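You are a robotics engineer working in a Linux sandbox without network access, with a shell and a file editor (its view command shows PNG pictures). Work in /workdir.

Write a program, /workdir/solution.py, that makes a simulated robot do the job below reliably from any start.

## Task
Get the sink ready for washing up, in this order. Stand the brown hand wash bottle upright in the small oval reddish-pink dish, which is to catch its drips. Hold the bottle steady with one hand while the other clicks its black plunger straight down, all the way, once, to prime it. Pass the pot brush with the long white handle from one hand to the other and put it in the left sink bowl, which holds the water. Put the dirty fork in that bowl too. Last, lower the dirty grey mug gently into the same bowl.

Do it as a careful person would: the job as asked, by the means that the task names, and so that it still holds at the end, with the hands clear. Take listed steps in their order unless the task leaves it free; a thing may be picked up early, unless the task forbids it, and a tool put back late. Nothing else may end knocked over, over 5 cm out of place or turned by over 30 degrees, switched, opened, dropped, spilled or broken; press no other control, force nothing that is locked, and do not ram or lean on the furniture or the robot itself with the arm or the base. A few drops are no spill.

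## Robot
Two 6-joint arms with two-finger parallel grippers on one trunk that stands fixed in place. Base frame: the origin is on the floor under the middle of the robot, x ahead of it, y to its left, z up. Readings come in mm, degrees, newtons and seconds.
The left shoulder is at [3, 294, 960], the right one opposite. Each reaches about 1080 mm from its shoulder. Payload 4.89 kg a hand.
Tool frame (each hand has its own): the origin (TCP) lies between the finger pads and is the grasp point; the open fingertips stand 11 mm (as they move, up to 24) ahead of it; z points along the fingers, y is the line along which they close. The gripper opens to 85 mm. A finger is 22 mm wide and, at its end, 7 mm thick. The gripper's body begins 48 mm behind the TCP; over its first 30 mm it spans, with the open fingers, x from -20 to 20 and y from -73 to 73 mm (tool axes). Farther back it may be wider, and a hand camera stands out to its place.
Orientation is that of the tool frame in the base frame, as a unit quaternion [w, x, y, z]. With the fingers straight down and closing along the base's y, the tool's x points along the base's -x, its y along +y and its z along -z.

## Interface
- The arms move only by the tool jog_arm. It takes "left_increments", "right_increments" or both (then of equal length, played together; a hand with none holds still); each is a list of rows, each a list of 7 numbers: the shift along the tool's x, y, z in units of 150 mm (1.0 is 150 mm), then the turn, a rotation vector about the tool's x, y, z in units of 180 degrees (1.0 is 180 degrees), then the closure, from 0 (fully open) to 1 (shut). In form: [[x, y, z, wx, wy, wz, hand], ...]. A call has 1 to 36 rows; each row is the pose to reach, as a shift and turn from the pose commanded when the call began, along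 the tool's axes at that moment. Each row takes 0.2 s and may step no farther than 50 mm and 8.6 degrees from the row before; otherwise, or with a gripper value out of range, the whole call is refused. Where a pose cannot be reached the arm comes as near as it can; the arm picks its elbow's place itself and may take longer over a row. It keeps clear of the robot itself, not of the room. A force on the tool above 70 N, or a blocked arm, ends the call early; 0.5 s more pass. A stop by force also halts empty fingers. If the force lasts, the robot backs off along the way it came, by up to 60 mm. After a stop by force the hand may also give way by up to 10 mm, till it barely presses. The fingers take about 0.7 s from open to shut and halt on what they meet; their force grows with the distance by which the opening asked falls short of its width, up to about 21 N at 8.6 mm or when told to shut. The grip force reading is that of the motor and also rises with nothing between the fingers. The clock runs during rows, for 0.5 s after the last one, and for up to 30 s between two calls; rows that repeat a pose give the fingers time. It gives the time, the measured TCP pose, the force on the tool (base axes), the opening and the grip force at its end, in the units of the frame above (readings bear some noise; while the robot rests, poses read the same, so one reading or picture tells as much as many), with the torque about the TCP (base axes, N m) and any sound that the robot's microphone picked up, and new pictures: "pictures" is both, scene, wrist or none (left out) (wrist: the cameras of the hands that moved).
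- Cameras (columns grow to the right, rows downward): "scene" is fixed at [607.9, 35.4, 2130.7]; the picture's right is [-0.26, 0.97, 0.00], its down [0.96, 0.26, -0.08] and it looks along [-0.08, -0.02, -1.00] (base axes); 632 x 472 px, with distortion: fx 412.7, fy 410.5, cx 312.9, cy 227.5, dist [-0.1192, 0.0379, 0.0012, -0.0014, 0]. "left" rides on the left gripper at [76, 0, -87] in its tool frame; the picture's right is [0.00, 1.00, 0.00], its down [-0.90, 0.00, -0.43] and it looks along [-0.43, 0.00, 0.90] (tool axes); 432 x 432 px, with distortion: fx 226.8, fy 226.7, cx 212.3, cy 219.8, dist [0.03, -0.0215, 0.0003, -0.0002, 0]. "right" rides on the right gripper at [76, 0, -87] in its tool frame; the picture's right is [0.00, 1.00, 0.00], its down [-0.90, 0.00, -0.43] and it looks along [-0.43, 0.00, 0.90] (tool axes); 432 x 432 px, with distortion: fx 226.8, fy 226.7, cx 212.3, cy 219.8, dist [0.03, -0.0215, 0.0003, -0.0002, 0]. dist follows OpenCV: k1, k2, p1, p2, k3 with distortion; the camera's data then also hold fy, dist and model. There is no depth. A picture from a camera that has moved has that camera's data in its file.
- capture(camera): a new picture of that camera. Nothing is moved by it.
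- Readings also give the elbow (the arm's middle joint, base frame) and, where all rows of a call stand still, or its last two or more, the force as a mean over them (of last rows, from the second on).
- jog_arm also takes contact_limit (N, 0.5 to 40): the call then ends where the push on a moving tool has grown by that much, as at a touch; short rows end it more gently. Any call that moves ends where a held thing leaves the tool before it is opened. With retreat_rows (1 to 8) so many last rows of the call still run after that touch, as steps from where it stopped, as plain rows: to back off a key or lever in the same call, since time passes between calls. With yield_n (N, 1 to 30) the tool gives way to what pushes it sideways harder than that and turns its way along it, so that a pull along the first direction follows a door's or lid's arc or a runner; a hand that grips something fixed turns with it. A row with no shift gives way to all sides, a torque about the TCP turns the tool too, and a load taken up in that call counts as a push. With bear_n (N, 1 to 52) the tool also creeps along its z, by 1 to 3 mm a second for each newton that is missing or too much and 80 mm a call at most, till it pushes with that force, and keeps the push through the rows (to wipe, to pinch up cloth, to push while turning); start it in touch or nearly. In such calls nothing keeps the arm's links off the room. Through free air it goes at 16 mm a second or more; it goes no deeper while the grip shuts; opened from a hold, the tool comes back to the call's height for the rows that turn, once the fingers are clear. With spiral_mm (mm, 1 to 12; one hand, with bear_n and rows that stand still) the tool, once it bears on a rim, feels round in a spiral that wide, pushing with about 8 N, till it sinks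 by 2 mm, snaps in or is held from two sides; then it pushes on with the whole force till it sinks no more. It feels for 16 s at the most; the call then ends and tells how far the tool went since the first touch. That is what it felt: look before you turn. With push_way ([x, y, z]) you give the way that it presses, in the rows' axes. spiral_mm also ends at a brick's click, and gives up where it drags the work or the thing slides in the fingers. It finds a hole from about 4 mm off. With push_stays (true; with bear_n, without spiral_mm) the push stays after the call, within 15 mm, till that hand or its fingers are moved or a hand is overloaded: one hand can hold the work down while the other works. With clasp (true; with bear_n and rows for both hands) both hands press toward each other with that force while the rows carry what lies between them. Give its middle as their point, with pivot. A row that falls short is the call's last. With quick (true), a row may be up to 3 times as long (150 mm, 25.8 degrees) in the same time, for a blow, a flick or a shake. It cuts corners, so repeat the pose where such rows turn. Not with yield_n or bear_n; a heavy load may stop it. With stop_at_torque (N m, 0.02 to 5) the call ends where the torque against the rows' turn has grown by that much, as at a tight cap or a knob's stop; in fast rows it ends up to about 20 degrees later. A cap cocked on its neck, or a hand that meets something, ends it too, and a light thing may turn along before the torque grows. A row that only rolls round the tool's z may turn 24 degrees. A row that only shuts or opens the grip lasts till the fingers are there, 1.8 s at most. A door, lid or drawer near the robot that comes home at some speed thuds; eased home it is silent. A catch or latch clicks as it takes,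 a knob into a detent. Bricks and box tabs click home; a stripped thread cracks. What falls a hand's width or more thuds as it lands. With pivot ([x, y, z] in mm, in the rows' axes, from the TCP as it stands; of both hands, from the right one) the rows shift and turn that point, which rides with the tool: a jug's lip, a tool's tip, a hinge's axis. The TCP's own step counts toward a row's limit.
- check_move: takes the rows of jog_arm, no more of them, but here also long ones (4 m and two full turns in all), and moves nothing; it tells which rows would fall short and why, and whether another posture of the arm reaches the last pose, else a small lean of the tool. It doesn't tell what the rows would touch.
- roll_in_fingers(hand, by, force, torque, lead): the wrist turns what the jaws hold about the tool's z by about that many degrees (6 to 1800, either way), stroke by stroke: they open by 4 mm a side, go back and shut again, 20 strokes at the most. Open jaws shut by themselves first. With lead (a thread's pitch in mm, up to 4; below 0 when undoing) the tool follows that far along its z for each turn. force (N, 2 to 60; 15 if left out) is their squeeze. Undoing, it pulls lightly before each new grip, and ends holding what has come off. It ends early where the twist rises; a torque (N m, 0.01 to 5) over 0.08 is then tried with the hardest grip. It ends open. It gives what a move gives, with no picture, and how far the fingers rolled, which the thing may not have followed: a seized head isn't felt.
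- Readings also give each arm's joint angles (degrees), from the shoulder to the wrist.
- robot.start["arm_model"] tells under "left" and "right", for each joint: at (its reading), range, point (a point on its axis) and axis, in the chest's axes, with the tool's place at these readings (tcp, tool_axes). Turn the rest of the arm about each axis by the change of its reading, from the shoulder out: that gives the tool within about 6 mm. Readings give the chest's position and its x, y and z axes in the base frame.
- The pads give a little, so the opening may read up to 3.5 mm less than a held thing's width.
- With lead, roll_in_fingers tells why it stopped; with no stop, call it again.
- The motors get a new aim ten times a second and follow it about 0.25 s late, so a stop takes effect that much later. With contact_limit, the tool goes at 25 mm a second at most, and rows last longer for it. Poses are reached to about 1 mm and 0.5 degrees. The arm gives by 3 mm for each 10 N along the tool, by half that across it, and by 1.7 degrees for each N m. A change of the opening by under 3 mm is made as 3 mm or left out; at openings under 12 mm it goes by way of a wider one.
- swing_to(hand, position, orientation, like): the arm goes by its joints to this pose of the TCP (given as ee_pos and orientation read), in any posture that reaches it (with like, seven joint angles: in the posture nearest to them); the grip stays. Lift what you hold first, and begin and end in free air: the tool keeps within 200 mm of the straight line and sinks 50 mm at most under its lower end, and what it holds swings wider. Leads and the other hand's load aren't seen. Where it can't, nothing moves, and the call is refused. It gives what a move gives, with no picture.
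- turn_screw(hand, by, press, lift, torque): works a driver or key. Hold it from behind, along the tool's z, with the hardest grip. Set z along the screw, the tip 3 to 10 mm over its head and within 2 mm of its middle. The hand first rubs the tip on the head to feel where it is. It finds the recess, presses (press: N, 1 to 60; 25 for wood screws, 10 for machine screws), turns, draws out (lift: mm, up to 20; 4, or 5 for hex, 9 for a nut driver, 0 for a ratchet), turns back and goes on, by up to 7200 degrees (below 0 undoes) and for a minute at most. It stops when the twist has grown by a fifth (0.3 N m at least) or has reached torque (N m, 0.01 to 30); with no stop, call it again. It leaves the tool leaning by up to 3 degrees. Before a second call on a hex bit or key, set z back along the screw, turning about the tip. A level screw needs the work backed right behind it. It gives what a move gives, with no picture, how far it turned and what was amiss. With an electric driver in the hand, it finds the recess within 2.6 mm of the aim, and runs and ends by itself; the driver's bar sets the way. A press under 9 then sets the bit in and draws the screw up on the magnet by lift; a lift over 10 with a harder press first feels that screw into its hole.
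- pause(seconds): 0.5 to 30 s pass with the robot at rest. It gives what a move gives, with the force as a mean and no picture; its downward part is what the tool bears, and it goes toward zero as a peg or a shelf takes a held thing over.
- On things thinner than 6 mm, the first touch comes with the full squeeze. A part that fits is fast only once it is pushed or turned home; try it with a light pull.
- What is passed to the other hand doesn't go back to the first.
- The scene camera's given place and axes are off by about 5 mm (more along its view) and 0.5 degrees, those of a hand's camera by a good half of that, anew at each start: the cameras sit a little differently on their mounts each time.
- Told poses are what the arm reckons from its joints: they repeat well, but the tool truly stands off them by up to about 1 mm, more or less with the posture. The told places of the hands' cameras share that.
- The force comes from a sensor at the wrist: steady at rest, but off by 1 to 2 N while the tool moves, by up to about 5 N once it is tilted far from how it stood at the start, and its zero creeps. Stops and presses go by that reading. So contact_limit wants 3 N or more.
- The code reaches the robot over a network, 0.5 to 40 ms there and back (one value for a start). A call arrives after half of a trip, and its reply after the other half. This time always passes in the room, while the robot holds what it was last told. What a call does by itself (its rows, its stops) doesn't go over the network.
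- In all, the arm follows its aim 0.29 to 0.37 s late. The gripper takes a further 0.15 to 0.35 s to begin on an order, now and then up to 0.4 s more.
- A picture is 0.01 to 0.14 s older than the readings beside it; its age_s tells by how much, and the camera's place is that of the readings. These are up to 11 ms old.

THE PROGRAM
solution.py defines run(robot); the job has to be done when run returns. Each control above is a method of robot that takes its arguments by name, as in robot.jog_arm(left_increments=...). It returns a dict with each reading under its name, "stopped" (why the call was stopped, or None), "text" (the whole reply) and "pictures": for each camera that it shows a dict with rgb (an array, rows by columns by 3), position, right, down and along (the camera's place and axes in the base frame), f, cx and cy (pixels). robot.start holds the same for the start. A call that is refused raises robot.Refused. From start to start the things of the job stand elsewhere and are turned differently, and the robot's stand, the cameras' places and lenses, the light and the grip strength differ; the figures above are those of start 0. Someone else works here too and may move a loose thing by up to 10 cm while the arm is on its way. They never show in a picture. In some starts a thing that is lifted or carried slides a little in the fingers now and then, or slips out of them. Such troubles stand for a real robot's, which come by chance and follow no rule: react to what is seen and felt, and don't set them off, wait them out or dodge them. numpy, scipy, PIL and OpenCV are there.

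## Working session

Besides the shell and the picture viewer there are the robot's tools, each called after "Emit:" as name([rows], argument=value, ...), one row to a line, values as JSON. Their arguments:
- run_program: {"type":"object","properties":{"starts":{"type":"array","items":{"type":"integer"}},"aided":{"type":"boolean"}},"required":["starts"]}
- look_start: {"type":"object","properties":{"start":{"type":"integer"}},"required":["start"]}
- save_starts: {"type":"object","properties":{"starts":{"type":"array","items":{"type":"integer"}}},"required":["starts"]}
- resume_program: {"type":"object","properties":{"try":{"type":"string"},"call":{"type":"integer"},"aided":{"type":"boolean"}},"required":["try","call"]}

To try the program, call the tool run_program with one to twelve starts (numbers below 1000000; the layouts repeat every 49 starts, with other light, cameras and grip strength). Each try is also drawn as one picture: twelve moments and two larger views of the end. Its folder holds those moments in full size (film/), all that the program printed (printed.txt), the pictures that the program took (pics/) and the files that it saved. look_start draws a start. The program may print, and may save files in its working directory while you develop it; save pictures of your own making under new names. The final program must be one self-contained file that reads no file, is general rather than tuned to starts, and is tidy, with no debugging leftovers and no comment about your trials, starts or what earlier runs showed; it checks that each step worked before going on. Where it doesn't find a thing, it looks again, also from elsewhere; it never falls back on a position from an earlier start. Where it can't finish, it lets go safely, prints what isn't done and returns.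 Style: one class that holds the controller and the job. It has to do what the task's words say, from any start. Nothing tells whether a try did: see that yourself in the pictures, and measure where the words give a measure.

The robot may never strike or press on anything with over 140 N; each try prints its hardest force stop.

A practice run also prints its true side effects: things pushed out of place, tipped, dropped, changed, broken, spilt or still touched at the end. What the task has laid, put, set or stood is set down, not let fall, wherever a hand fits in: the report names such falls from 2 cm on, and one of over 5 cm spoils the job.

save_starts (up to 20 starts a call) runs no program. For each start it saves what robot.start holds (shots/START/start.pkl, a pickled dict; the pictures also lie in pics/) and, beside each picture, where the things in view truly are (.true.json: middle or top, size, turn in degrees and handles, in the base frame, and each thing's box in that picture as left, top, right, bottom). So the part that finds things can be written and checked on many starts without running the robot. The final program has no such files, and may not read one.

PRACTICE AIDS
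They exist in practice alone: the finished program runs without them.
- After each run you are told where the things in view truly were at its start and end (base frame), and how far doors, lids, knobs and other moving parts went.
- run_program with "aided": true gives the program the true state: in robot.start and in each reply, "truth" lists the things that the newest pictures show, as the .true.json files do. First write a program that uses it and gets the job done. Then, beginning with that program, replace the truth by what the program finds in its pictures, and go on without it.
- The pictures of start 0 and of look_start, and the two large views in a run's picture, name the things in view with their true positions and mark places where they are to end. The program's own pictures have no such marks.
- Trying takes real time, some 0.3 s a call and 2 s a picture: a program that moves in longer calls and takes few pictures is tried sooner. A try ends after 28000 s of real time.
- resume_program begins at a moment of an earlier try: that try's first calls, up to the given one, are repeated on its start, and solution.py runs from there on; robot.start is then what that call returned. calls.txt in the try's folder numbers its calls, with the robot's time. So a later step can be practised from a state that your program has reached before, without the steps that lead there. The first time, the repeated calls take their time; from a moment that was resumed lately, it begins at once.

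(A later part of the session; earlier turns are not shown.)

```bash
cd /workdir && cat src/1_head.py
```

```text
"""Get the sink ready for washing up.

The hand wash bottle is stood in the dish and primed, the pot brush is passed
from hand to hand into the left bowl, and the fork and the mug follow it.

Lengths are in mm and angles in degrees; a pose is a 4 x 4 matrix in the base
frame. The sink frame lies on the floor under the middle of the left bowl, with
x toward the wall and y to the left. It is found anew in the first pictures.
"""
import contextlib

import cv2
import numpy as np
from scipy.spatial.transform import Rotation

HANDS = ("left", "right")
OTHER = {"left": "right", "right": "left"}
SIDE = {"left": 1.0, "right": -1.0}
OPEN = 85.0


# ---------------------------------------------------------------- geometry

def shift(x, y, z):
    """Translations; the arguments may be arrays."""
    offset = np.stack(np.broadcast_arrays(x, y, z), -1)
    pose = np.zeros(offset.shape[:-1] + (4, 4)) + np.eye(4)
    pose[..., :3, 3] = offset
    return pose


def turn(axis, degrees):
    """Rotations about "x", "y" or "z"; the angle may be an array."""
    angle = np.radians(degrees)
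    i, j = {"x": (1, 2), "y": (2, 0), "z": (0, 1)}[axis]
    pose = np.zeros(np.shape(angle) + (4, 4)) + np.eye(4)
    pose[..., i, i] = pose[..., j, j] = np.cos(angle)
    pose[..., j, i] = np.sin(angle)
    pose[..., i, j] = -np.sin(angle)
    return pose


def pointing(heading, dip, roll=0.0):
    """Tool orientations: fingers toward `heading`, `dip` under the level."""
    return turn("z", heading) @ turn("y", np.add(dip, 90.0)) @ turn("z", roll)


def apply(pose, points):
    """Points (..., n, 3) carried by poses (..., 4, 4)."""
    return points @ np.swapaxes(pose[..., :3, :3], -1, -2) + pose[..., None, :3, 3]


def place_of(pose):
    return pose[..., :3, 3]


def heading_of(pose):
    return np.degrees(np.arctan2(pose[..., 1, 0], pose[..., 0, 0]))


def flat(pose):
    """The x, y and heading of a pose."""
    return np.r_[place_of(pose)[:2], heading_of(pose)]


def length(vectors):
    return np.sqrt(np.sum(np.square(vectors), -1))


def wrap(angle, period=360.0):
    return (angle + period / 2) % period - period / 2


def apart(a, b):
    """Distance and angle between poses."""
    trace = np.sum(a[..., :3, :3] * b[..., :3, :3], (-1, -2))
    return length(place_of(a) - place_of(b)), np.degrees(np.arccos(np.clip((trace - 1) / 2, -1, 1)))


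def blend(a, b, shares):
    """Poses on the straight way from a to b."""
    shares = np.asarray(shares, float)[:, None]
    twist = Rotation.from_matrix(a[:3, :3].T @ b[:3, :3]).as_rotvec()
    poses = shift(*(place_of(a) + shares * (place_of(b) - place_of(a))).T)
    poses[:, :3, :3] = a[:3, :3] @ Rotation.from_rotvec(shares * twist).as_matrix()
    return poses


def paced(poses, pace, joints):
    """A fine chain of poses thinned to rows of at most `pace` mm that start and end softly and rush no joint."""
    distance, angle = apart(poses[:-1], poses[1:])
    swing = np.abs(wrap(np.diff(joints, axis=0))).max(1)
    done = np.r_[0, np.cumsum(np.max([distance / pace, angle / min(7.0, 2 + pace / 6), swing / 9], 0))]
    count = int(np.ceil(done[-1])) + (2 if pace > 15 else 1)
    speed = np.minimum(np.minimum(np.arange(count) + 1, count - np.arange(count)), 3 if pace > 15 else 1)
    marks = np.interp(np.cumsum(speed) / speed.sum() * done[-1], done, np.arange(len(poses)))
    below = np.minimum(marks.astype(int), len(poses) - 2)
    return np.concatenate([blend(poses[i], poses[i + 1], [mark - i]) for i, mark in zip(below, marks)])


def connect(start, goal, clear, draw):
    """Corners of a clear way between two states, by random trees grown from both ends, or None."""
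    def advance(a, b):
        states = np.linspace(a, b, int(length(b - a) / 14) + 2)[1:]
        blocked = np.flatnonzero(~clear(states))
        return (b, True) if not len(blocked) else (states[blocked[0] - 2] if blocked[0] > 2 else None, False)

    def grow(tree, target):
        branch = min(tree, key=lambda chain: length(chain[-1] - target))
        state, arrived = advance(branch[-1], target)
        if state is not None:
            tree.append(branch + [state])
        return state, arrived

    if advance(start, goal)[1]:
        return [start, goal]
    trees = [[start]], [[goal]]
    for count in range(400):
        state, _ = grow(trees[count % 2], draw(count))
        if state is not None and grow(trees[1 - count % 2], state)[1]:
            break
    else:
        return None
    way = trees[0][-1] + trees[1][-1][-2::-1]
    for share in (0.5, 0.3, 0.7, 0.5, 0.25, 0.5):
        dense = [p for a, b in zip(way, way[1:]) for p in (a, a + share * (b - a))] + [goal]
        way, i = [start], 0
        while i < len(dense) - 1:
            i = next(j for j in range(len(dense) - 1, i, -1) if j == i + 1 or advance(dense[i], dense[j])[1])
            way.append(dense[i])
    return way


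def cheapest(cost, further_cost, batch=1):
    """Index and total of the best choice; `further_cost` of indices is only asked for while it can matter."""
    best, total = None, np.inf
    order = np.argsort(cost)
    for part in np.split(order, np.arange(batch, len(order), batch)):
        if cost[part[0]] >= total:
            break
        totals = cost[part] + further_cost(part)
        if totals.min() < total:
            best, total = part[np.argmin(totals)], totals.min()
    return best, total


def grid(*values):
    """All combinations of the values, as flat arrays."""
    return [v.ravel().astype(float) for v in np.meshgrid(*values, indexing="ij")]


def beads(start, end, radius, count):
    """Spheres (x, y, z, radius) strung along a line."""
    return np.c_[np.linspace(start, end, count), np.full(count, radius)]


def ring(rx, ry, z, count):
    angle = np.arange(count) * 2 * np.pi / count
    return np.c_[rx * np.cos(angle), ry * np.sin(angle), np.full(count, float(z))]


def box_distance(points, boxes):
    """Signed distance to the nearest of the boxes (x0, x1, y0, y1, z0, z1)."""
    nearest = np.full(points.shape[:-1], np.inf, np.float32)
    x, y, z = np.moveaxis(points, -1, 0)
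    for x0, x1, y0, y1, z0, z1 in boxes:
        dx, dy, dz = np.maximum(x0 - x, x - x1), np.maximum(y0 - y, y - y1), np.maximum(z0 - z, z - z1)
        outside = np.sqrt(np.maximum(dx, 0) ** 2 + np.maximum(dy, 0) ** 2 + np.maximum(dz, 0) ** 2)
        nearest = np.minimum(nearest, outside + np.minimum(np.maximum(np.maximum(dx, dy), dz), 0))
    return nearest


def sphere_distance(points, spheres):
    """Distance from points (..., n, 3) to the nearest of the spheres (..., m, 4)."""
    centres = spheres[..., :3]
    square = (np.sum(points ** 2, -1)[..., None] + np.sum(centres ** 2, -1)[..., None, :]
              - 2 * points @ np.swapaxes(centres, -1, -2))
    return np.min(np.sqrt(np.maximum(square, 0)) - spheres[..., None, :, 3], -1)


def carried(pose, spheres):
    """Spheres (n, 4) carried by poses (..., 4, 4)."""
    centres = apply(pose, spheres[:, :3])
    return np.concatenate([centres, np.broadcast_to(spheres[:, 3:], centres.shape[:-1] + (1,))], -1)


# --------------------------------------------------------------- the robot

ARM_ROOT = np.array([60.0, 420.0, 960.0])  # of the left arm; the right one is its mirror image
UPPER_ARM, FOREARM, WRIST_LINK, TOOL_LENGTH = 425.0, 392.0, 100.0, 242.0
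SHOULDER_OUT, ELBOW_OUT, WRIST_OUT = 138.0, 7.0, 134.0
JOINT_LOW = np.array([-150.0, -75.0, 8.0, -60.0, 16.0, -170.0])
JOINT_HIGH = np.array([150.0, 100.0, 158.0, 266.0, 164.0, 170.0])
JOINT_LEVER = np.array([9.0, 9.0, 7.0, 3.5, 3.5, 1.2])  # mm that a degree of each joint is worth
STAND = [(-220, 170, -540, 540, 0, 800), (-130, -55, -40, 40, 700, 1500), (-150, 50, -130, 130, 1430, 1640)]
CAMERA_MOUNT = shift(76.0, 0.0, -87.0) @ turn("y", -25.5) @ turn("z", 90.0)


def arm_frames(hand, joints):
    """Tool poses and spheres round the links for joint angles (..., 6)."""
    q = np.radians(joints)[..., None]
    mirror = np.array([1.0, SIDE[hand], 1.0])
    east, north, up = np.eye(3)
    ahead = np.cos(q[..., 0, :]) * east - np.sin(q[..., 0, :]) * north
    aside = np.sin(q[..., 0, :]) * east + np.cos(q[..., 0, :]) * north

    def leaning(angle):
        return np.sin(angle) * ahead + np.cos(angle) * up

    upper, fore = leaning(q[..., 1, :]), leaning(q[..., 1, :] + q[..., 2, :])
    pitch = q[..., 1, :] + q[..., 2, :] - q[..., 3, :]
    link = leaning(pitch + np.pi / 2)
    z = leaning(pitch + np.pi) * np.sin(q[..., 4, :]) - aside * np.cos(q[..., 4, :])
    x = np.cross(z, link) * np.sin(q[..., 5, :]) - link * np.cos(q[..., 5, :])
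    shoulder = ARM_ROOT - SHOULDER_OUT * aside
    elbow = ARM_ROOT - ELBOW_OUT * aside + UPPER_ARM * upper
    wrist1 = elbow + FOREARM * fore
    wrist2 = wrist1 - (WRIST_OUT - ELBOW_OUT) * aside
    wrist3 = wrist2 + WRIST_LINK * link
    balls = [(shoulder + d * aside, radius) for d, radius in ((130, 61), (50, 61), (-18, 78))]
    balls += [(shoulder + d * upper, 56) for d in (70, 140, 210, 280, 350)]
    balls += [(elbow - d * aside, 66) for d in (0, 70, 140)]
    balls += [(elbow + d * fore, 48) for d in (75, 135, 195, 255, 315)]
    balls += [(wrist1 - d * aside, 60) for d in (-3, 42, 85)]
    balls += [(wrist2 + d * link, 56) for d in (-6, 50)]
    balls += [(wrist3 - 8 * z, 52), (wrist3 + 42 * z, 46), (wrist3 + 82 * z, 43)]
    centres = np.stack([centre for centre, _ in balls], -2) * mirror
    radii = np.broadcast_to(np.array([[r] for _, r in balls], float), centres.shape[:-1] + (1,))
    tool = shift(*np.moveaxis((wrist3 + TOOL_LENGTH * z) * mirror, -1, 0))
    tool[..., :3, :3] = np.stack([x * mirror, np.cross(z * mirror, x * mirror), z * mirror], -1)
    return tool, np.concatenate([centres, radii], -1)


def arm_joints(hand, tool):
    """Joint angles, elbow up and wrist unflipped, for tool poses; those out of reach get a singular posture."""
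    mirror = np.array([1.0, SIDE[hand], 1.0])
    x, z = tool[..., :3, 0] * mirror, tool[..., :3, 2] * mirror
    wrist = place_of(tool) * mirror - TOOL_LENGTH * z - ARM_ROOT
    swing = np.arctan2(wrist[..., 1], wrist[..., 0]) + np.arcsin(np.minimum(WRIST_OUT / length(wrist[..., :2]), 1))
    ahead = np.stack([np.cos(swing), np.sin(swing), 0 * swing], -1)
    bend = np.arccos(np.clip(z[..., 0] * ahead[..., 1] - z[..., 1] * ahead[..., 0], -1, 1))
    pitch = np.arctan2(np.sum(z * ahead, -1), z[..., 2])
    link = np.sin(pitch)[..., None] * [0.0, 0.0, 1.0] - np.cos(pitch)[..., None] * ahead
    out = np.sum((wrist - WRIST_LINK * link) * ahead, -1)
    high = wrist[..., 2] - WRIST_LINK * link[..., 2]
    elbow = np.arccos(np.clip((out ** 2 + high ** 2 - UPPER_ARM ** 2 - FOREARM ** 2) / 2 / UPPER_ARM / FOREARM, -1, 1))
    lean = np.arctan2(out, high) - np.arctan2(FOREARM * np.sin(elbow), UPPER_ARM + FOREARM * np.cos(elbow))
    roll = np.arctan2(np.sum(x * np.cross(z, link), -1), -np.sum(x * link, -1))
    joints = np.degrees(np.stack([-swing, lean, elbow, lean + elbow + np.pi - pitch, bend, roll], -1))
    joints[..., 3] = wrap(joints[..., 3] - 103) + 103
    return joints


def posture_slack(joints, opening):
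    """Degrees to the nearest joint limit, singular posture or touch of knuckles and wrist; below 0 if beyond one."""
    lean, fore = np.radians(joints[..., 1]), np.radians(joints[..., 1] + joints[..., 2])
    reach = (UPPER_ARM * np.sin(lean) + FOREARM * np.sin(fore)
             + WRIST_LINK * np.cos(fore - np.radians(joints[..., 3])))
    sharpest_bend = 154 - max(opening - 44, 0) / 4 + wrap(joints[..., 5] - 58, 180) ** 2 / 300
    return np.min([np.min(np.minimum(joints - JOINT_LOW, JOINT_HIGH - joints), -1), (reach - 90) / 4,
                   sharpest_bend - joints[..., 4]], 0)


def fingertip(opening):
    """How far the fingertips stand ahead of the TCP."""
    return np.sqrt(57.0 ** 2 - (opening / 2 - 5.2) ** 2) - 32.6


def gripper_spheres(opening):
    """Spheres round the gripper and its camera, in the tool frame; those of the fingers come first."""
    half, tip = opening / 2, fingertip(opening)
    knuckle = np.interp(opening, [0, 42, 85], [56, 61, 68]), np.interp(opening, [0, 42, 85], [-68, -77, -91])
    quarter = np.vstack([[(7, half + 4, tip - 4, 4.5), (5, half + 7, tip - 14, 7.5), (5, half + 7, tip - 27, 7.5),
                          (8, half + 10, tip - 46, 11)],
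                         beads((6, half + 24, tip - 54), (6, knuckle[0] - 2, knuckle[1]), 11, 4)])
    fingers = (quarter[:, None] * [(1, 1, 1, 1), (1, -1, 1, 1), (-1, 1, 1, 1), (-1, -1, 1, 1)]).reshape(-1, 4)
    body = [(0, 16, -70, 23), (0, -16, -70, 23), (0, 28, -90, 23), (0, -28, -90, 23), (0, 0, -122, 41),
            (82, 0, -101, 23), (55, 0, -114, 14), (-44, 0, -96, 18), (-44, 0, -116, 18)]
    return np.vstack([fingers, body])


# ------------------------------------------------ the kitchen (sink frame)

COUNTER, DECK, WATER, BOWL_FLOOR, COUNTER_EDGE, WALL = 910.0, 913.0, 800.0, 750.0, -328.0, 315.0
BOWLS = {"left": (-12.0, 0.0, 190.0, 190.0), "right": (-12.0, -390.0, 190.0, 177.0)}  # middle, half size
DRAIN = np.array([[5.0, 22.0, 755.0, 46.0]])  # a sphere round the plug of the left bowl
FURNITURE = [
    (WALL, 900, -3000, 3000, 0, 2600), (-2000, 900, 1330, 3000, 0, 2600),  # walls
    (-500, -320, -1250, -560, 0, 880),                                 # dishwasher door
    (-152, 290, 250, 595, 900, 1046), (55, 290, 252, 605, 900, 1110),  # dish rack
    (72, 304, 222, 578, 1120, 1138), (80, 296, 234, 566, 1100, 1120),  # baking pan
    (268, WALL, -325, -48, 900, 1182),                                 # cutting board
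    (225, WALL, -620, -330, 900, 1085), (110, WALL, -900, -610, 900, 1180),  # sponges and brushes
    (-330, -10, -1150, -765, 900, 1235),                               # jug and cups
]
FITTINGS = np.vstack([
    beads((240, -187, 930), (240, -187, 1020), 30, 4), beads((240, -187, 1050), (238, -190, 1350), 20, 11),
    beads((230, -230, 990), (218, -256, 1078), 20, 4), beads((215, -203, 1153), (29, -329, 1154), 18, 9),
    beads((226, -200, 1385), (185, -236, 1445), 22, 3), beads((160, -258, 1463), (118, -293, 1463), 22, 3),
    beads((92, -315, 1445), (52, -349, 1385), 22, 3), beads((42, -358, 1350), (40, -358, 1052), 23, 12),  # tap
    beads((272, 61, 935), (272, 61, 1025), 28, 4), beads((257, 92, 935), (257, 92, 1025), 28, 4),
    [(264, 76, 1050, 24), (263, 75, 1075, 16), (243, 65, 1080, 10)],  # the other soap bottle
])


def bowl_inset(points, bowl):
    """How far points lie inside the walls of a bowl, seen from above."""
    x, y, half_x, half_y = BOWLS[bowl]
    dx, dy = np.abs(points[..., 0] - x) - half_x + 65, np.abs(points[..., 1] - y) - half_y + 65
    return 65 - np.hypot(np.maximum(dx, 0), np.maximum(dy, 0)) - np.minimum(np.maximum(dx, dy), 0)


def basin_inset(points):
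    """How far points lie inside either of the bowls."""
    return np.maximum(bowl_inset(points, "left"), bowl_inset(points, "right"))


def top_height(x, y):
    """The height of the sink's deck or of the counter round it."""
    return np.where((x > -247) & (y > -610) & (y < 237), DECK, COUNTER)


def kitchen_distance(points):
    """Signed distance to the counter, the sink and what stands round it."""
    x, y, z = np.moveaxis(points, -1, 0)
    inset = basin_inset(points) - 0.04 * np.maximum(DECK - z, 0)
    free, above, deep = np.maximum(inset, COUNTER_EDGE - x), z - top_height(x, y), z - BOWL_FLOOR
    gap = np.hypot(np.maximum(free, 0), np.maximum(above, 0)) + np.minimum(np.maximum(free, above), 0)
    fillet = 28 - np.hypot(np.maximum(28 - inset, 0), np.maximum(28 - deep, 0))
    in_bowl = (inset > 0) & (above < 0)
    gap = np.where(in_bowl, np.minimum(gap, np.where(inset < 28, np.where(deep < 28, fillet, gap), deep)), gap)
    return np.minimum(np.minimum(gap, box_distance(points, FURNITURE)), sphere_distance(points, FITTINGS))


# --------------------------------------------------------------- the things
# Upright things have their origin under their middle. The bottle's nozzle points along -y,
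# the mug's handle, the fork's prongs and the brush's head along x.

COLLAR, PUMP_TOP, PUMP_STROKE, DISH_FLOOR, MUG_HEIGHT, MUG_WALL = 172.0, 218.0, 12.0, 4.0, 95.0, 37.0
MIDDLE = {"bottle": (0, 0, 130), "dish": (0, 0, 10), "brush": (0, 0, 0), "fork": (0, 0, 8), "mug": (0, 0, 60)}
BULK = {
    "bottle": np.vstack([beads((0, 0, 28), (0, 0, 128), 31, 5), beads((0, 0, 165), (0, 0, 207), 15, 3),
                         [(0, -26, 210, 10)]]),
    "dish": np.c_[np.vstack([ring(44, 30, 10, 10), [(0, 0, 8)]]), np.full(11, 12.0)],
    "brush": np.vstack([beads((-100, 0, 0), (50, 0, 0), 11, 9), beads((84, -13, 4), (84, 13, 4), 22, 2)]),
    "fork": np.vstack([beads((-90, 0, 8), (20, 0, 8), 8, 8), beads((42, 0, 13), (88, 0, 13), 13, 3)]),
    "mug": np.vstack([np.c_[ring(24, 24, z, 6), np.full(6, 18.0)] for z in (17, 47, 79)]
                     + [beads((56, 0, 35), (56, 0, 72), 15, 2)]),
}
```

```bash
cd /workdir && sed -n 1,400p src/3_job.py
```

```text
# ------------------------------------------------------------------ the job

TRIES = 8
STANDOFF, HOVER = 85.0, 45.0
SAG = 30.0  # more room under the bottle, which can slide a long way down in the fingers before they lose it
FINGERS = slice(22, 54)  # among the spheres round an arm, its gripper and its load
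FROM_ABOVE, FROM_THE_SIDE = (90, 75, 60), (35, 50, 20)  # dips of a camera's view, the best first
SURE_MATCH, FAIR_MATCH = 5.0, 2.0
LOOK_FIRST = {"mug": (-200, 610), "dish": (-250, 350), "bottle": (240, 170), "fork": (-270, -250), "brush": (-12, -420)}
GRIP_OPENING = {"bottle": 44.0, "brush": 40.0, "fork": 36.0, "mug": 32.0}
HELD_WIDTH = {"bottle": (19.0, 30.0), "brush": (4.0, 24.0), "fork": (1.5, 16.0), "mug": (1.5, 12.0)}


def grips(name):
    """Tool poses in the frame of a thing that take hold of it, and how awkward each is."""
    if name == "bottle":
        return collar_grips(COLLAR - 1, (0, 4, 8))
    if name == "mug":
        round_rim, lean, side = grid(np.arange(60, 301, 15), (-20, 0, 20), (-90, 90))
        return (turn("z", round_rim) @ shift(MUG_WALL, 0, MUG_HEIGHT - 17) @ pointing(side, 90 + lean),
                np.abs(lean) / 15)
    if name == "fork":
        along, side, roll, lean = grid((2, -18, -38, -58), (0, 180), (-12, 0, 12), (-24, -12, 0, 12, 24))
        rise = 0.6 + 0.35 * np.abs(roll) + 0.12 * np.abs(lean)  # keeps the lowest corner of the fingers off the ground
        return (shift(0, 0, rise) @ handle_grips(along, side, roll, lean, fingertip(8)),
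                (2 - along) / 10 + np.abs(roll) / 3 + np.abs(lean) / 6)
    along, side, roll, lean = grid((-50, -4, 24), (0, 180), (-32, -16, -8, 0, 8, 16, 32), (-24, -8, 0, 8, 16, 32))
    return (handle_grips(along, side, roll, lean, 12),
            np.abs(along + 4) / 8 + (180 - side) / 45 + (roll / 20) ** 2 + (lean / 24) ** 2)


def collar_grips(height, aheads):
    """Grips from the side that have the bottle's collar so far ahead of the TCP, and how awkward each is."""
    heading, dip, roll, ahead = grid(np.arange(0, 360, 7.5), (4, 12, 20), (0, 180), aheads)
    return shift(0, 0, height) @ pointing(heading, dip, roll) @ shift(0, 0, -ahead), roll / 360 + ahead / 5


def steadying_grips():
    """Grips that leave the nozzle room to go down: low, shallow, and best not with the hand rising under it."""
    holds, awkward = collar_grips(COLLAR - 6, 10)
    _, facing_nozzle, upward = holds[:, :3, 2].T
    return holds, awkward - 16 * upward * (facing_nozzle > 0.4)


def handle_grips(along, side, roll, lean, ahead):
    """Grips from above on a handle that lies along x, `ahead` of the TCP, rolled round it and leaning along it."""
    return shift(along, 0, 0) @ turn("x", roll) @ turn("y", lean) @ pointing(side, 90) @ shift(0, 0, -ahead)


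class SinkJob:
    """The controller of both arms and the steps of the job."""

    def __init__(self, robot):
        self.robot = robot
        self.reading = robot.start
        self.random = np.random.default_rng(0)
        self.opening = dict.fromkeys(HANDS, OPEN)  # as last asked for
        self.load = dict.fromkeys(HANDS)           # name of the held thing and its pose in the tool frame
        self.things = {}                           # poses of the things that lie or stand somewhere
        self.booked = {}                           # poses that are kept free for things yet to come
        self.unseen = []                           # boxes to keep out of until they have been looked into
        self.mount = {}                            # how far each hand's camera sits off its told place
        self.rest = {}
        self.sink = np.eye(4)
        self.taker = None                          # the hand that the brush has been passed to
        self.failures = 0                          # of the step in hand

    # ---- readings

    def pose(self, hand):
        pose = shift(*self.reading[hand + "_ee_pos"])
        pose[:3, :3] = Rotation.from_quat(np.roll(self.reading[hand + "_orientation"], -1)).as_matrix()
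        return pose

    def joints(self, hand):
        return np.delete(self.reading[hand + "_joint angles"], 2)

    def width(self, hand):
        return self.reading[hand + "_width"]

    def force(self, hand):
        return np.array(self.reading[hand + "_contact_force"], float)

    def moment(self, hand):
        return np.array(self.reading[hand + "_moment"], float)

    def in_sink_frame(self, points):
        return apply(np.linalg.inv(self.sink), points)

    # ---- clearance and the choice of poses

    def riders(self, opening, load):
        """Spheres round a gripper and what it holds, in the tool frame."""
        spheres = gripper_spheres(opening)
        return np.vstack([spheres, carried(load[1], BULK[load[0]])]) if load else spheres

    def bulk(self, hand, tool=None, opening=None):
        """Spheres round an arm, where it stands or with the tool at the given pose."""
        tool, links = arm_frames(hand, self.joints(hand) if tool is None else arm_joints(hand, tool))
        riders = self.riders(self.width(hand), self.load[hand]) if opening is None else gripper_spheres(opening)
        return np.concatenate([links, carried(tool, riders)], -2)

    def gaps(self, hand, joints, opening, load=None, spare=(), partner=None):
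        """Room round each sphere of an arm, its gripper and its load; things named in `spare` do not count."""
        tool, links = arm_frames(hand, joints)
        body = np.concatenate([links[..., 2:, :], carried(tool, self.riders(opening, load))], -2)
        points, local = body[..., :3], self.in_sink_frame(body[..., :3])
        shy = {"brush": (0, 0, 0, 14)} if self.taker == OTHER[hand] else {}  # the first hand must not touch it again
        others = [carried(pose, BULK[name] + shy.get(name, 0)) for name, pose in self.things.items()
                  if name not in spare]
        room = np.min([kitchen_distance(local), box_distance(local, self.unseen), box_distance(points, STAND),
                       sphere_distance(points, self.bulk(OTHER[hand]) if partner is None else partner)], 0)
        if others:
            room = np.minimum(room, sphere_distance(points, np.vstack(others)))
        own = links[..., :16, :] + np.outer(np.arange(16) == 15, (0, 0, 0, 20))  # the forearm thickens at its end
        room[..., 19:] = np.minimum(room[..., 19:], sphere_distance(points[..., 19:, :], own))
        return room - body[..., 3]

    def strain(self, hand, tools, opening, load=None, spare=(), partner=None, resting=False):
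        """A cost for tool poses that grows near obstacles and joint limits; infinite where they cannot be taken."""
        joints = arm_joints(hand, tools)
        slack = posture_slack(joints, opening)
        cost = np.full(slack.shape, np.inf)
        able = slack > 1
        if able.any():
            gaps = self.gaps(hand, joints[able], opening, load, spare, partner)
            gaps[:, FINGERS] += 2 * min(self.failures, 4)  # they feel their way, and the room may have been misjudged
            if resting:
                gaps[:, -len(BULK[load[0]]):] += 12
            crowding = np.exp(-np.maximum(gaps, -20) / 12)
            total = 8 * crowding[:, :FINGERS.start].max(1) + 3 * length(crowding[:, FINGERS.start:])
            cost[able] = np.where(gaps.min(1) > -2.5, total + 4 * np.exp(-slack[able] / 8), np.inf)
        return cost

    def rest_bulk(self, hand):
        return self.bulk(hand, self.rest[hand], OPEN)

    def whim(self, shape):
        """Costs drawn by chance, so that a choice that has failed is not made again and again."""
        return self.random.uniform(0, min(self.failures, 4), shape)

    def effort(self, hand, tools):
        """A small cost for the way to these poses."""
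        way = length((arm_joints(hand, tools) - self.joints(hand)) * JOINT_LEVER)
        return way / 1500 + self.whim(way.shape)

    # ---- motion

    def play(self, hand, poses, **options):
        """Run the tool through the poses, one a row. Tells whether nothing stopped it."""
        base = self.pose(hand)
        for part in np.array_split(poses, (len(poses) + 35) // 36):
            steps = np.linalg.inv(base) @ part
            rows = np.c_[place_of(steps) / 150, Rotation.from_matrix(steps[:, :3, :3]).as_rotvec() / np.pi,
                         np.full(len(part), 1 - self.opening[hand] / OPEN)]
            self.reading = self.robot.jog_arm(**{hand + "_increments": rows.tolist()}, **options)
            if self.reading["stopped"] or apart(self.pose(hand), part[-1])[0] > 25:
                return False
            base = part[-1]
        return True

    def follow(self, hand, way, pace, **options):
        """Go along a fine chain of poses, at most `pace` mm a row."""
        return self.play(hand, paced(way, pace, arm_joints(hand, way)), **options)

    def line(self, hand, goal, pace=20.0, **options):
        """Go straight to a pose."""
        return self.follow(hand, blend(self.pose(hand), goal, [0, 1]), pace, **options)

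    def feel(self, hand, goal, limit=4.0, pace=4.0):
        """Go slowly toward a pose and stop at a touch. Tells whether it got there untouched."""
        return self.line(hand, goal, pace, contact_limit=limit)

    def set_fingers(self, hand, opening):
        if opening != self.opening[hand]:
            self.opening[hand] = opening
            self.play(hand, self.pose(hand)[None].repeat(2, 0))

    def route(self, hand, goal, margin):
        """A fine chain of tool poses on a clear way to the goal, or None.

        An empty hand is led by its joints. A loaded one is led through space, so that it turns about the
        vertical and its load stays over the counter.
        """
        start, load = self.pose(hand), self.load[hand]
        hangs = [load, ("bottle", load[1] @ shift(0, 0, -SAG))] if load and load[0] == "bottle" else [load]
        if load:
            change = goal[:3, :3] @ start[:3, :3].T
            twist = np.degrees(np.arctan2(change[1, 0] - change[0, 1], change[0, 0] + change[1, 1]))
            tilted = turn("z", -twist) @ goal
            wound = (arm_joints(hand, goal) - self.joints(hand)) @ [-1, 0, 0, 0, 0, 1] * SIDE[hand]
            twist += 360 * np.round((wound - twist) / 360) * (abs(start[2, 2]) > 0.8)
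            scale = np.array([1, 1, 1, 3.5, 3.5 * apart(start, tilted)[1] + 1])
            ends = np.array([np.r_[place_of(start), 0, 0], np.r_[place_of(goal), twist, 1]]) * scale
            spread = np.array([110, 110, 110, 130, 0])

            def posture(states):
                x, y, z, yaw, share = (states / scale).T
                tools = turn("z", yaw) @ blend(start, tilted, share)
                tools[:, :3, 3] = np.c_[x, y, z]
                return arm_joints(hand, tools)
        else:
            ends = np.array([arm_joints(hand, start), arm_joints(hand, goal)]) * JOINT_LEVER
            spread = np.array([170, 170, 170, 120, 90, 40])

            def posture(states):
                return states / JOINT_LEVER

        def room(joints):
            gaps = np.hstack([self.gaps(hand, joints, self.width(hand), hang) for hang in hangs])
            inland = np.full(len(joints), 999.0)
            if load:
                middle = apply(arm_frames(hand, joints)[0] @ load[1], np.array([MIDDLE[load[0]]]))
                inland = self.in_sink_frame(middle)[:, 0, 0] - COUNTER_EDGE - 30
            return np.c_[gaps, inland, 5 * posture_slack(joints, self.width(hand))]

        at_ends = room(posture(ends)) - 1

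        def clear(states):
            near_ends = at_ends + 0.15 * np.maximum(length(states[:, None] - ends) - 10, 0)[..., None]
            return np.all(room(posture(states)) >= np.minimum(margin, near_ends.min(1)), 1)

        def draw(count):
            between = ends[0] + self.random.uniform(-0.1, 1.1) * (ends[1] - ends[0])
            return between + self.random.normal(0, spread) * min(0.6 + count / 60, 2.5)

        way = connect(ends[0], ends[1], clear, draw)
        if way is None:
            return None
        states = np.vstack([np.linspace(a, b, int(length(b - a) / 6) + 2)[1:] for a, b in zip(way, way[1:])])
        return np.concatenate([[start], arm_frames(hand, posture(states))[0]])

    def travel(self, hand, goal):
        """Go to a pose round all obstacles. Tells whether it got there, with its load if it has one."""
        def arrived():
            distance, angle = apart(self.pose(hand), goal)
            return distance < 12 and angle < 3

        for margin in (30, 20, 12, 12):
            way = None if arrived() else self.route(hand, goal, margin)
            if way is None:
                continue
            self.play(hand, np.concatenate([paced(way, 28 if self.load[hand] else 44, arm_joints(hand, way)), [goal]]))
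            if self.load[hand] and not self.holds(hand):
                return False
            if self.reading["stopped"]:
                behind = way[:np.argmin(np.add(*apart(way, self.pose(hand)))) + 1][:-16:-1]
                self.follow(hand, np.concatenate([[self.pose(hand)], behind]), 15)
                return False
        return arrived()

    def park(self, hand):
        if not any(self.travel(hand, self.rest[hand]) for _ in range(3)):
            raise RuntimeError(f"the {hand} arm found no way back to its side")

    def back_off(self, hand, distance=STANDOFF):
        """Draw the hand back along its fingers."""
        self.line(hand, self.pose(hand) @ shift(0, 0, -distance), 12)

    def holds(self, hand):
        """Whether the fingers are shut on a load; one that has slipped out is struck off."""
        if self.load[hand] and self.width(hand) < 1:
            name, in_tool = self.load[hand]
            self.things[name], self.load[hand] = shift(0, 0, -80) @ self.pose(hand) @ in_tool, None  # somewhere below
            print(f"The {name} has slipped from the {hand} hand.")
        return self.load[hand] is not None

    def pinch(self, hand, name, pose):
        """Shut the fingers on a thing, and open them again unless it is as wide as it should be."""
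        self.set_fingers(hand, 0.0)
        low, high = HELD_WIDTH[name]
        if low <= self.width(hand) <= high:
            self.load[hand] = name, np.linalg.inv(self.pose(hand)) @ pose
            self.things.pop(name, None)
        else:
            self.set_fingers(hand, GRIP_OPENING[name])
        return self.holds(hand)

    # ---- looking

    def view(self, camera, screens=()):
        """A new picture, ready for matching; the arms and the given spheres hide what lies behind them."""
        picture = dict(self.robot.capture(camera=camera)["pictures"][camera])
        if camera in HANDS:
            picture["position"] = picture["position"] + self.pose(camera)[:3, :3] @ self.mount[camera]
        return prepare(picture, np.vstack([*(self.bulk(hand, opening=self.width(hand)) for hand in HANDS), *screens]))

    def look_at(self, hand, point, dips=FROM_ABOVE, along=(0, 0, 0), partner=None):
        """Bring a hand's camera to face a point with nothing in between, best `along` a line if one is given.

        Tells whether that could be done.
        """
        heading, dip, roll, distance = grid(np.arange(0, 360, 20), dips, (0, 180), (300, 375))
        camera = shift(*point) @ pointing(heading, dip, roll) @ shift(0, 0, -distance) @ turn("z", 90)
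        tools = camera @ turn("x", -12) @ np.linalg.inv(CAMERA_MOUNT)
        sight = np.linspace(point, place_of(camera), 9, axis=1)[:, 2:]
        free = np.minimum(kitchen_distance(self.in_sink_frame(sight)),
                          sphere_distance(sight, self.bulk(OTHER[hand], opening=self.width(OTHER[hand]))))
        cost = self.strain(hand, tools, self.width(hand), partner=partner) + self.effort(hand, tools) + distance / 150
        cost += np.abs(dip - dips[0]) / 30 + 4 * np.exp(-np.maximum(free.min(1), -20) / 20)
        cost -= 8 * np.abs(camera[:, :3, 2] @ along)
        return any(self.travel(hand, tools[i]) for i in np.argsort(cost)[:3] if np.isfinite(cost[i]))

    def last_place(self, name):
        """The x, y and heading in the sink frame at which a thing was last seen, or None."""
        return flat(np.linalg.inv(self.sink) @ self.things[name]) if name in self.things else None

    def spot(self, name, hand, around=None):
        """Seek a thing in a new picture, near its last place or widely round another. Tells whether it is there."""
        poses = {load[0]: self.pose(holder) @ load[1] for holder, load in self.load.items() if load} | self.things
        hiding = [carried(poses["bottle"], BULK["bottle"])] if name == "dish" and "bottle" in poses else []
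        last = self.last_place(name)
        middle, reach = (last, 120) if around is None else (around, 220)
        pose, match = locate(name, [self.view(hand, hiding)], self.sink, middle, reach, self.random, last,
                             self.last_place("dish"))
        stayed = pose is not None and last is not None and apart(pose, self.things[name])[0] < 12
        if match < (FAIR_MATCH if stayed else SURE_MATCH):
            return False
        if stayed and around is None and name in ("bottle", "mug"):  # from close by, their heading hardly shows
            pose[:3, :3] = self.things[name][:3, :3]
        self.things[name] = pose
        return True

    def watch(self, hand, point, ahead=()):
        """Let the other hand's camera face a hand's load from the side, clear of the tool poses that lie ahead."""
        sweep = np.vstack([self.bulk(hand, tool) for tool in (self.pose(hand), *ahead)])
        self.look_at(OTHER[hand], point, FROM_THE_SIDE, self.pose(hand)[:3, 1], sweep)

    def spot_load(self, hand):
        """Look with both hands' cameras how a load now sits in the fingers. Gives its pose."""
        name, in_tool = self.load[hand]
        seen, match = locate_held(name, [self.view(camera) for camera in HANDS], self.pose(hand), in_tool, self.random)
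        if match > SURE_MATCH:
            self.load[hand] = name, seen
        return self.pose(hand) @ self.load[hand][1]

    def search_for(self, name):
        """Look where a thing was last seen, then ever farther from there. Gives the hand that sees it, or None."""
        first = self.last_place(name)[:2] if name in self.things else np.array(LOOK_FIRST[name], float)
        places = np.transpose(grid((-250, -10, 230), np.arange(-650, 1100, 240)))
        places = places[np.isfinite(surface_height(*places.T))]
        for x, y in [first, *places[np.argsort(length(places - first))]]:
            height = np.nan_to_num(surface_height(x, y), nan=COUNTER) + MIDDLE[name][2]
            point = place_of(self.sink @ shift(x, y, height))
            for hand in HANDS if point[1] > 0 else HANDS[::-1]:
                self.park(OTHER[hand])
                dips = FROM_THE_SIDE if name == "bottle" and height > COUNTER else FROM_ABOVE
                if self.look_at(hand, point, dips) and self.spot(name, hand, (x, y)):
                    return hand
        self.things.pop(name, None)
        return None

    def find(self, name):
        hand = self.search_for(name)
        if hand is None:
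            raise RuntimeError(f"the {name} is nowhere to be seen")
        return hand

    def find_sink(self):
        for _ in range(3):
            views = [self.view(camera) for camera in (*HANDS, "scene")]
            self.sink, match = locate_sink(views, self.random)
            if match > 30:
                closer, match = locate_sink(views[:2], self.random, self.sink)
                self.sink = closer if match > 15 else self.sink
                return
            for hand in HANDS:
                self.line(hand, shift(-20, 70 * SIDE[hand], 30) @ self.pose(hand))
        raise RuntimeError("the sink is nowhere to be seen")

    def check_cameras(self):
        for hand in HANDS:
            picture = self.robot.start["pictures"][hand]
            offset, match = mount_error(picture, self.pose(hand), self.width(hand), self.random)
            self.mount[hand] = offset * (match > SURE_MATCH)

    def survey(self):
        """Find the sink, a resting pose for each arm at its own side, and the things of the job."""
        self.check_cameras()
        self.find_sink()
        for hand in HANDS:
            x, y, z = grid((250, 330), (480, 560, 640), (1280, 1380))
            tools = shift(x, SIDE[hand] * y, z) @ pointing(0, 90)
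            self.rest[hand] = tools[np.argmin(self.strain(hand, tools, OPEN) + (640 - y) / 400 + z / 1000)]
        self.unseen = [(COUNTER_EDGE + 15, WALL, -900, 1330, COUNTER, COUNTER + MUG_HEIGHT)]
        for name in ("mug", "dish", "bottle", "fork"):
            self.search_for(name)
        self.unseen = []

    # ---- taking hold and setting down

    def berths(self, name, aside=False):
        """Poses in which a thing may be set down, at its goal or aside on the counter, and how poor each is."""
        if aside:
            x, y, yaw = grid(np.arange(-260, 200, 50), np.arange(-600, 1100, 60), np.arange(0, 360, 30))
            poses = lying(name, np.c_[x, y, yaw])
            body = carried(poses, BULK[name])
            x, y = body[..., 0], body[..., 1]
```

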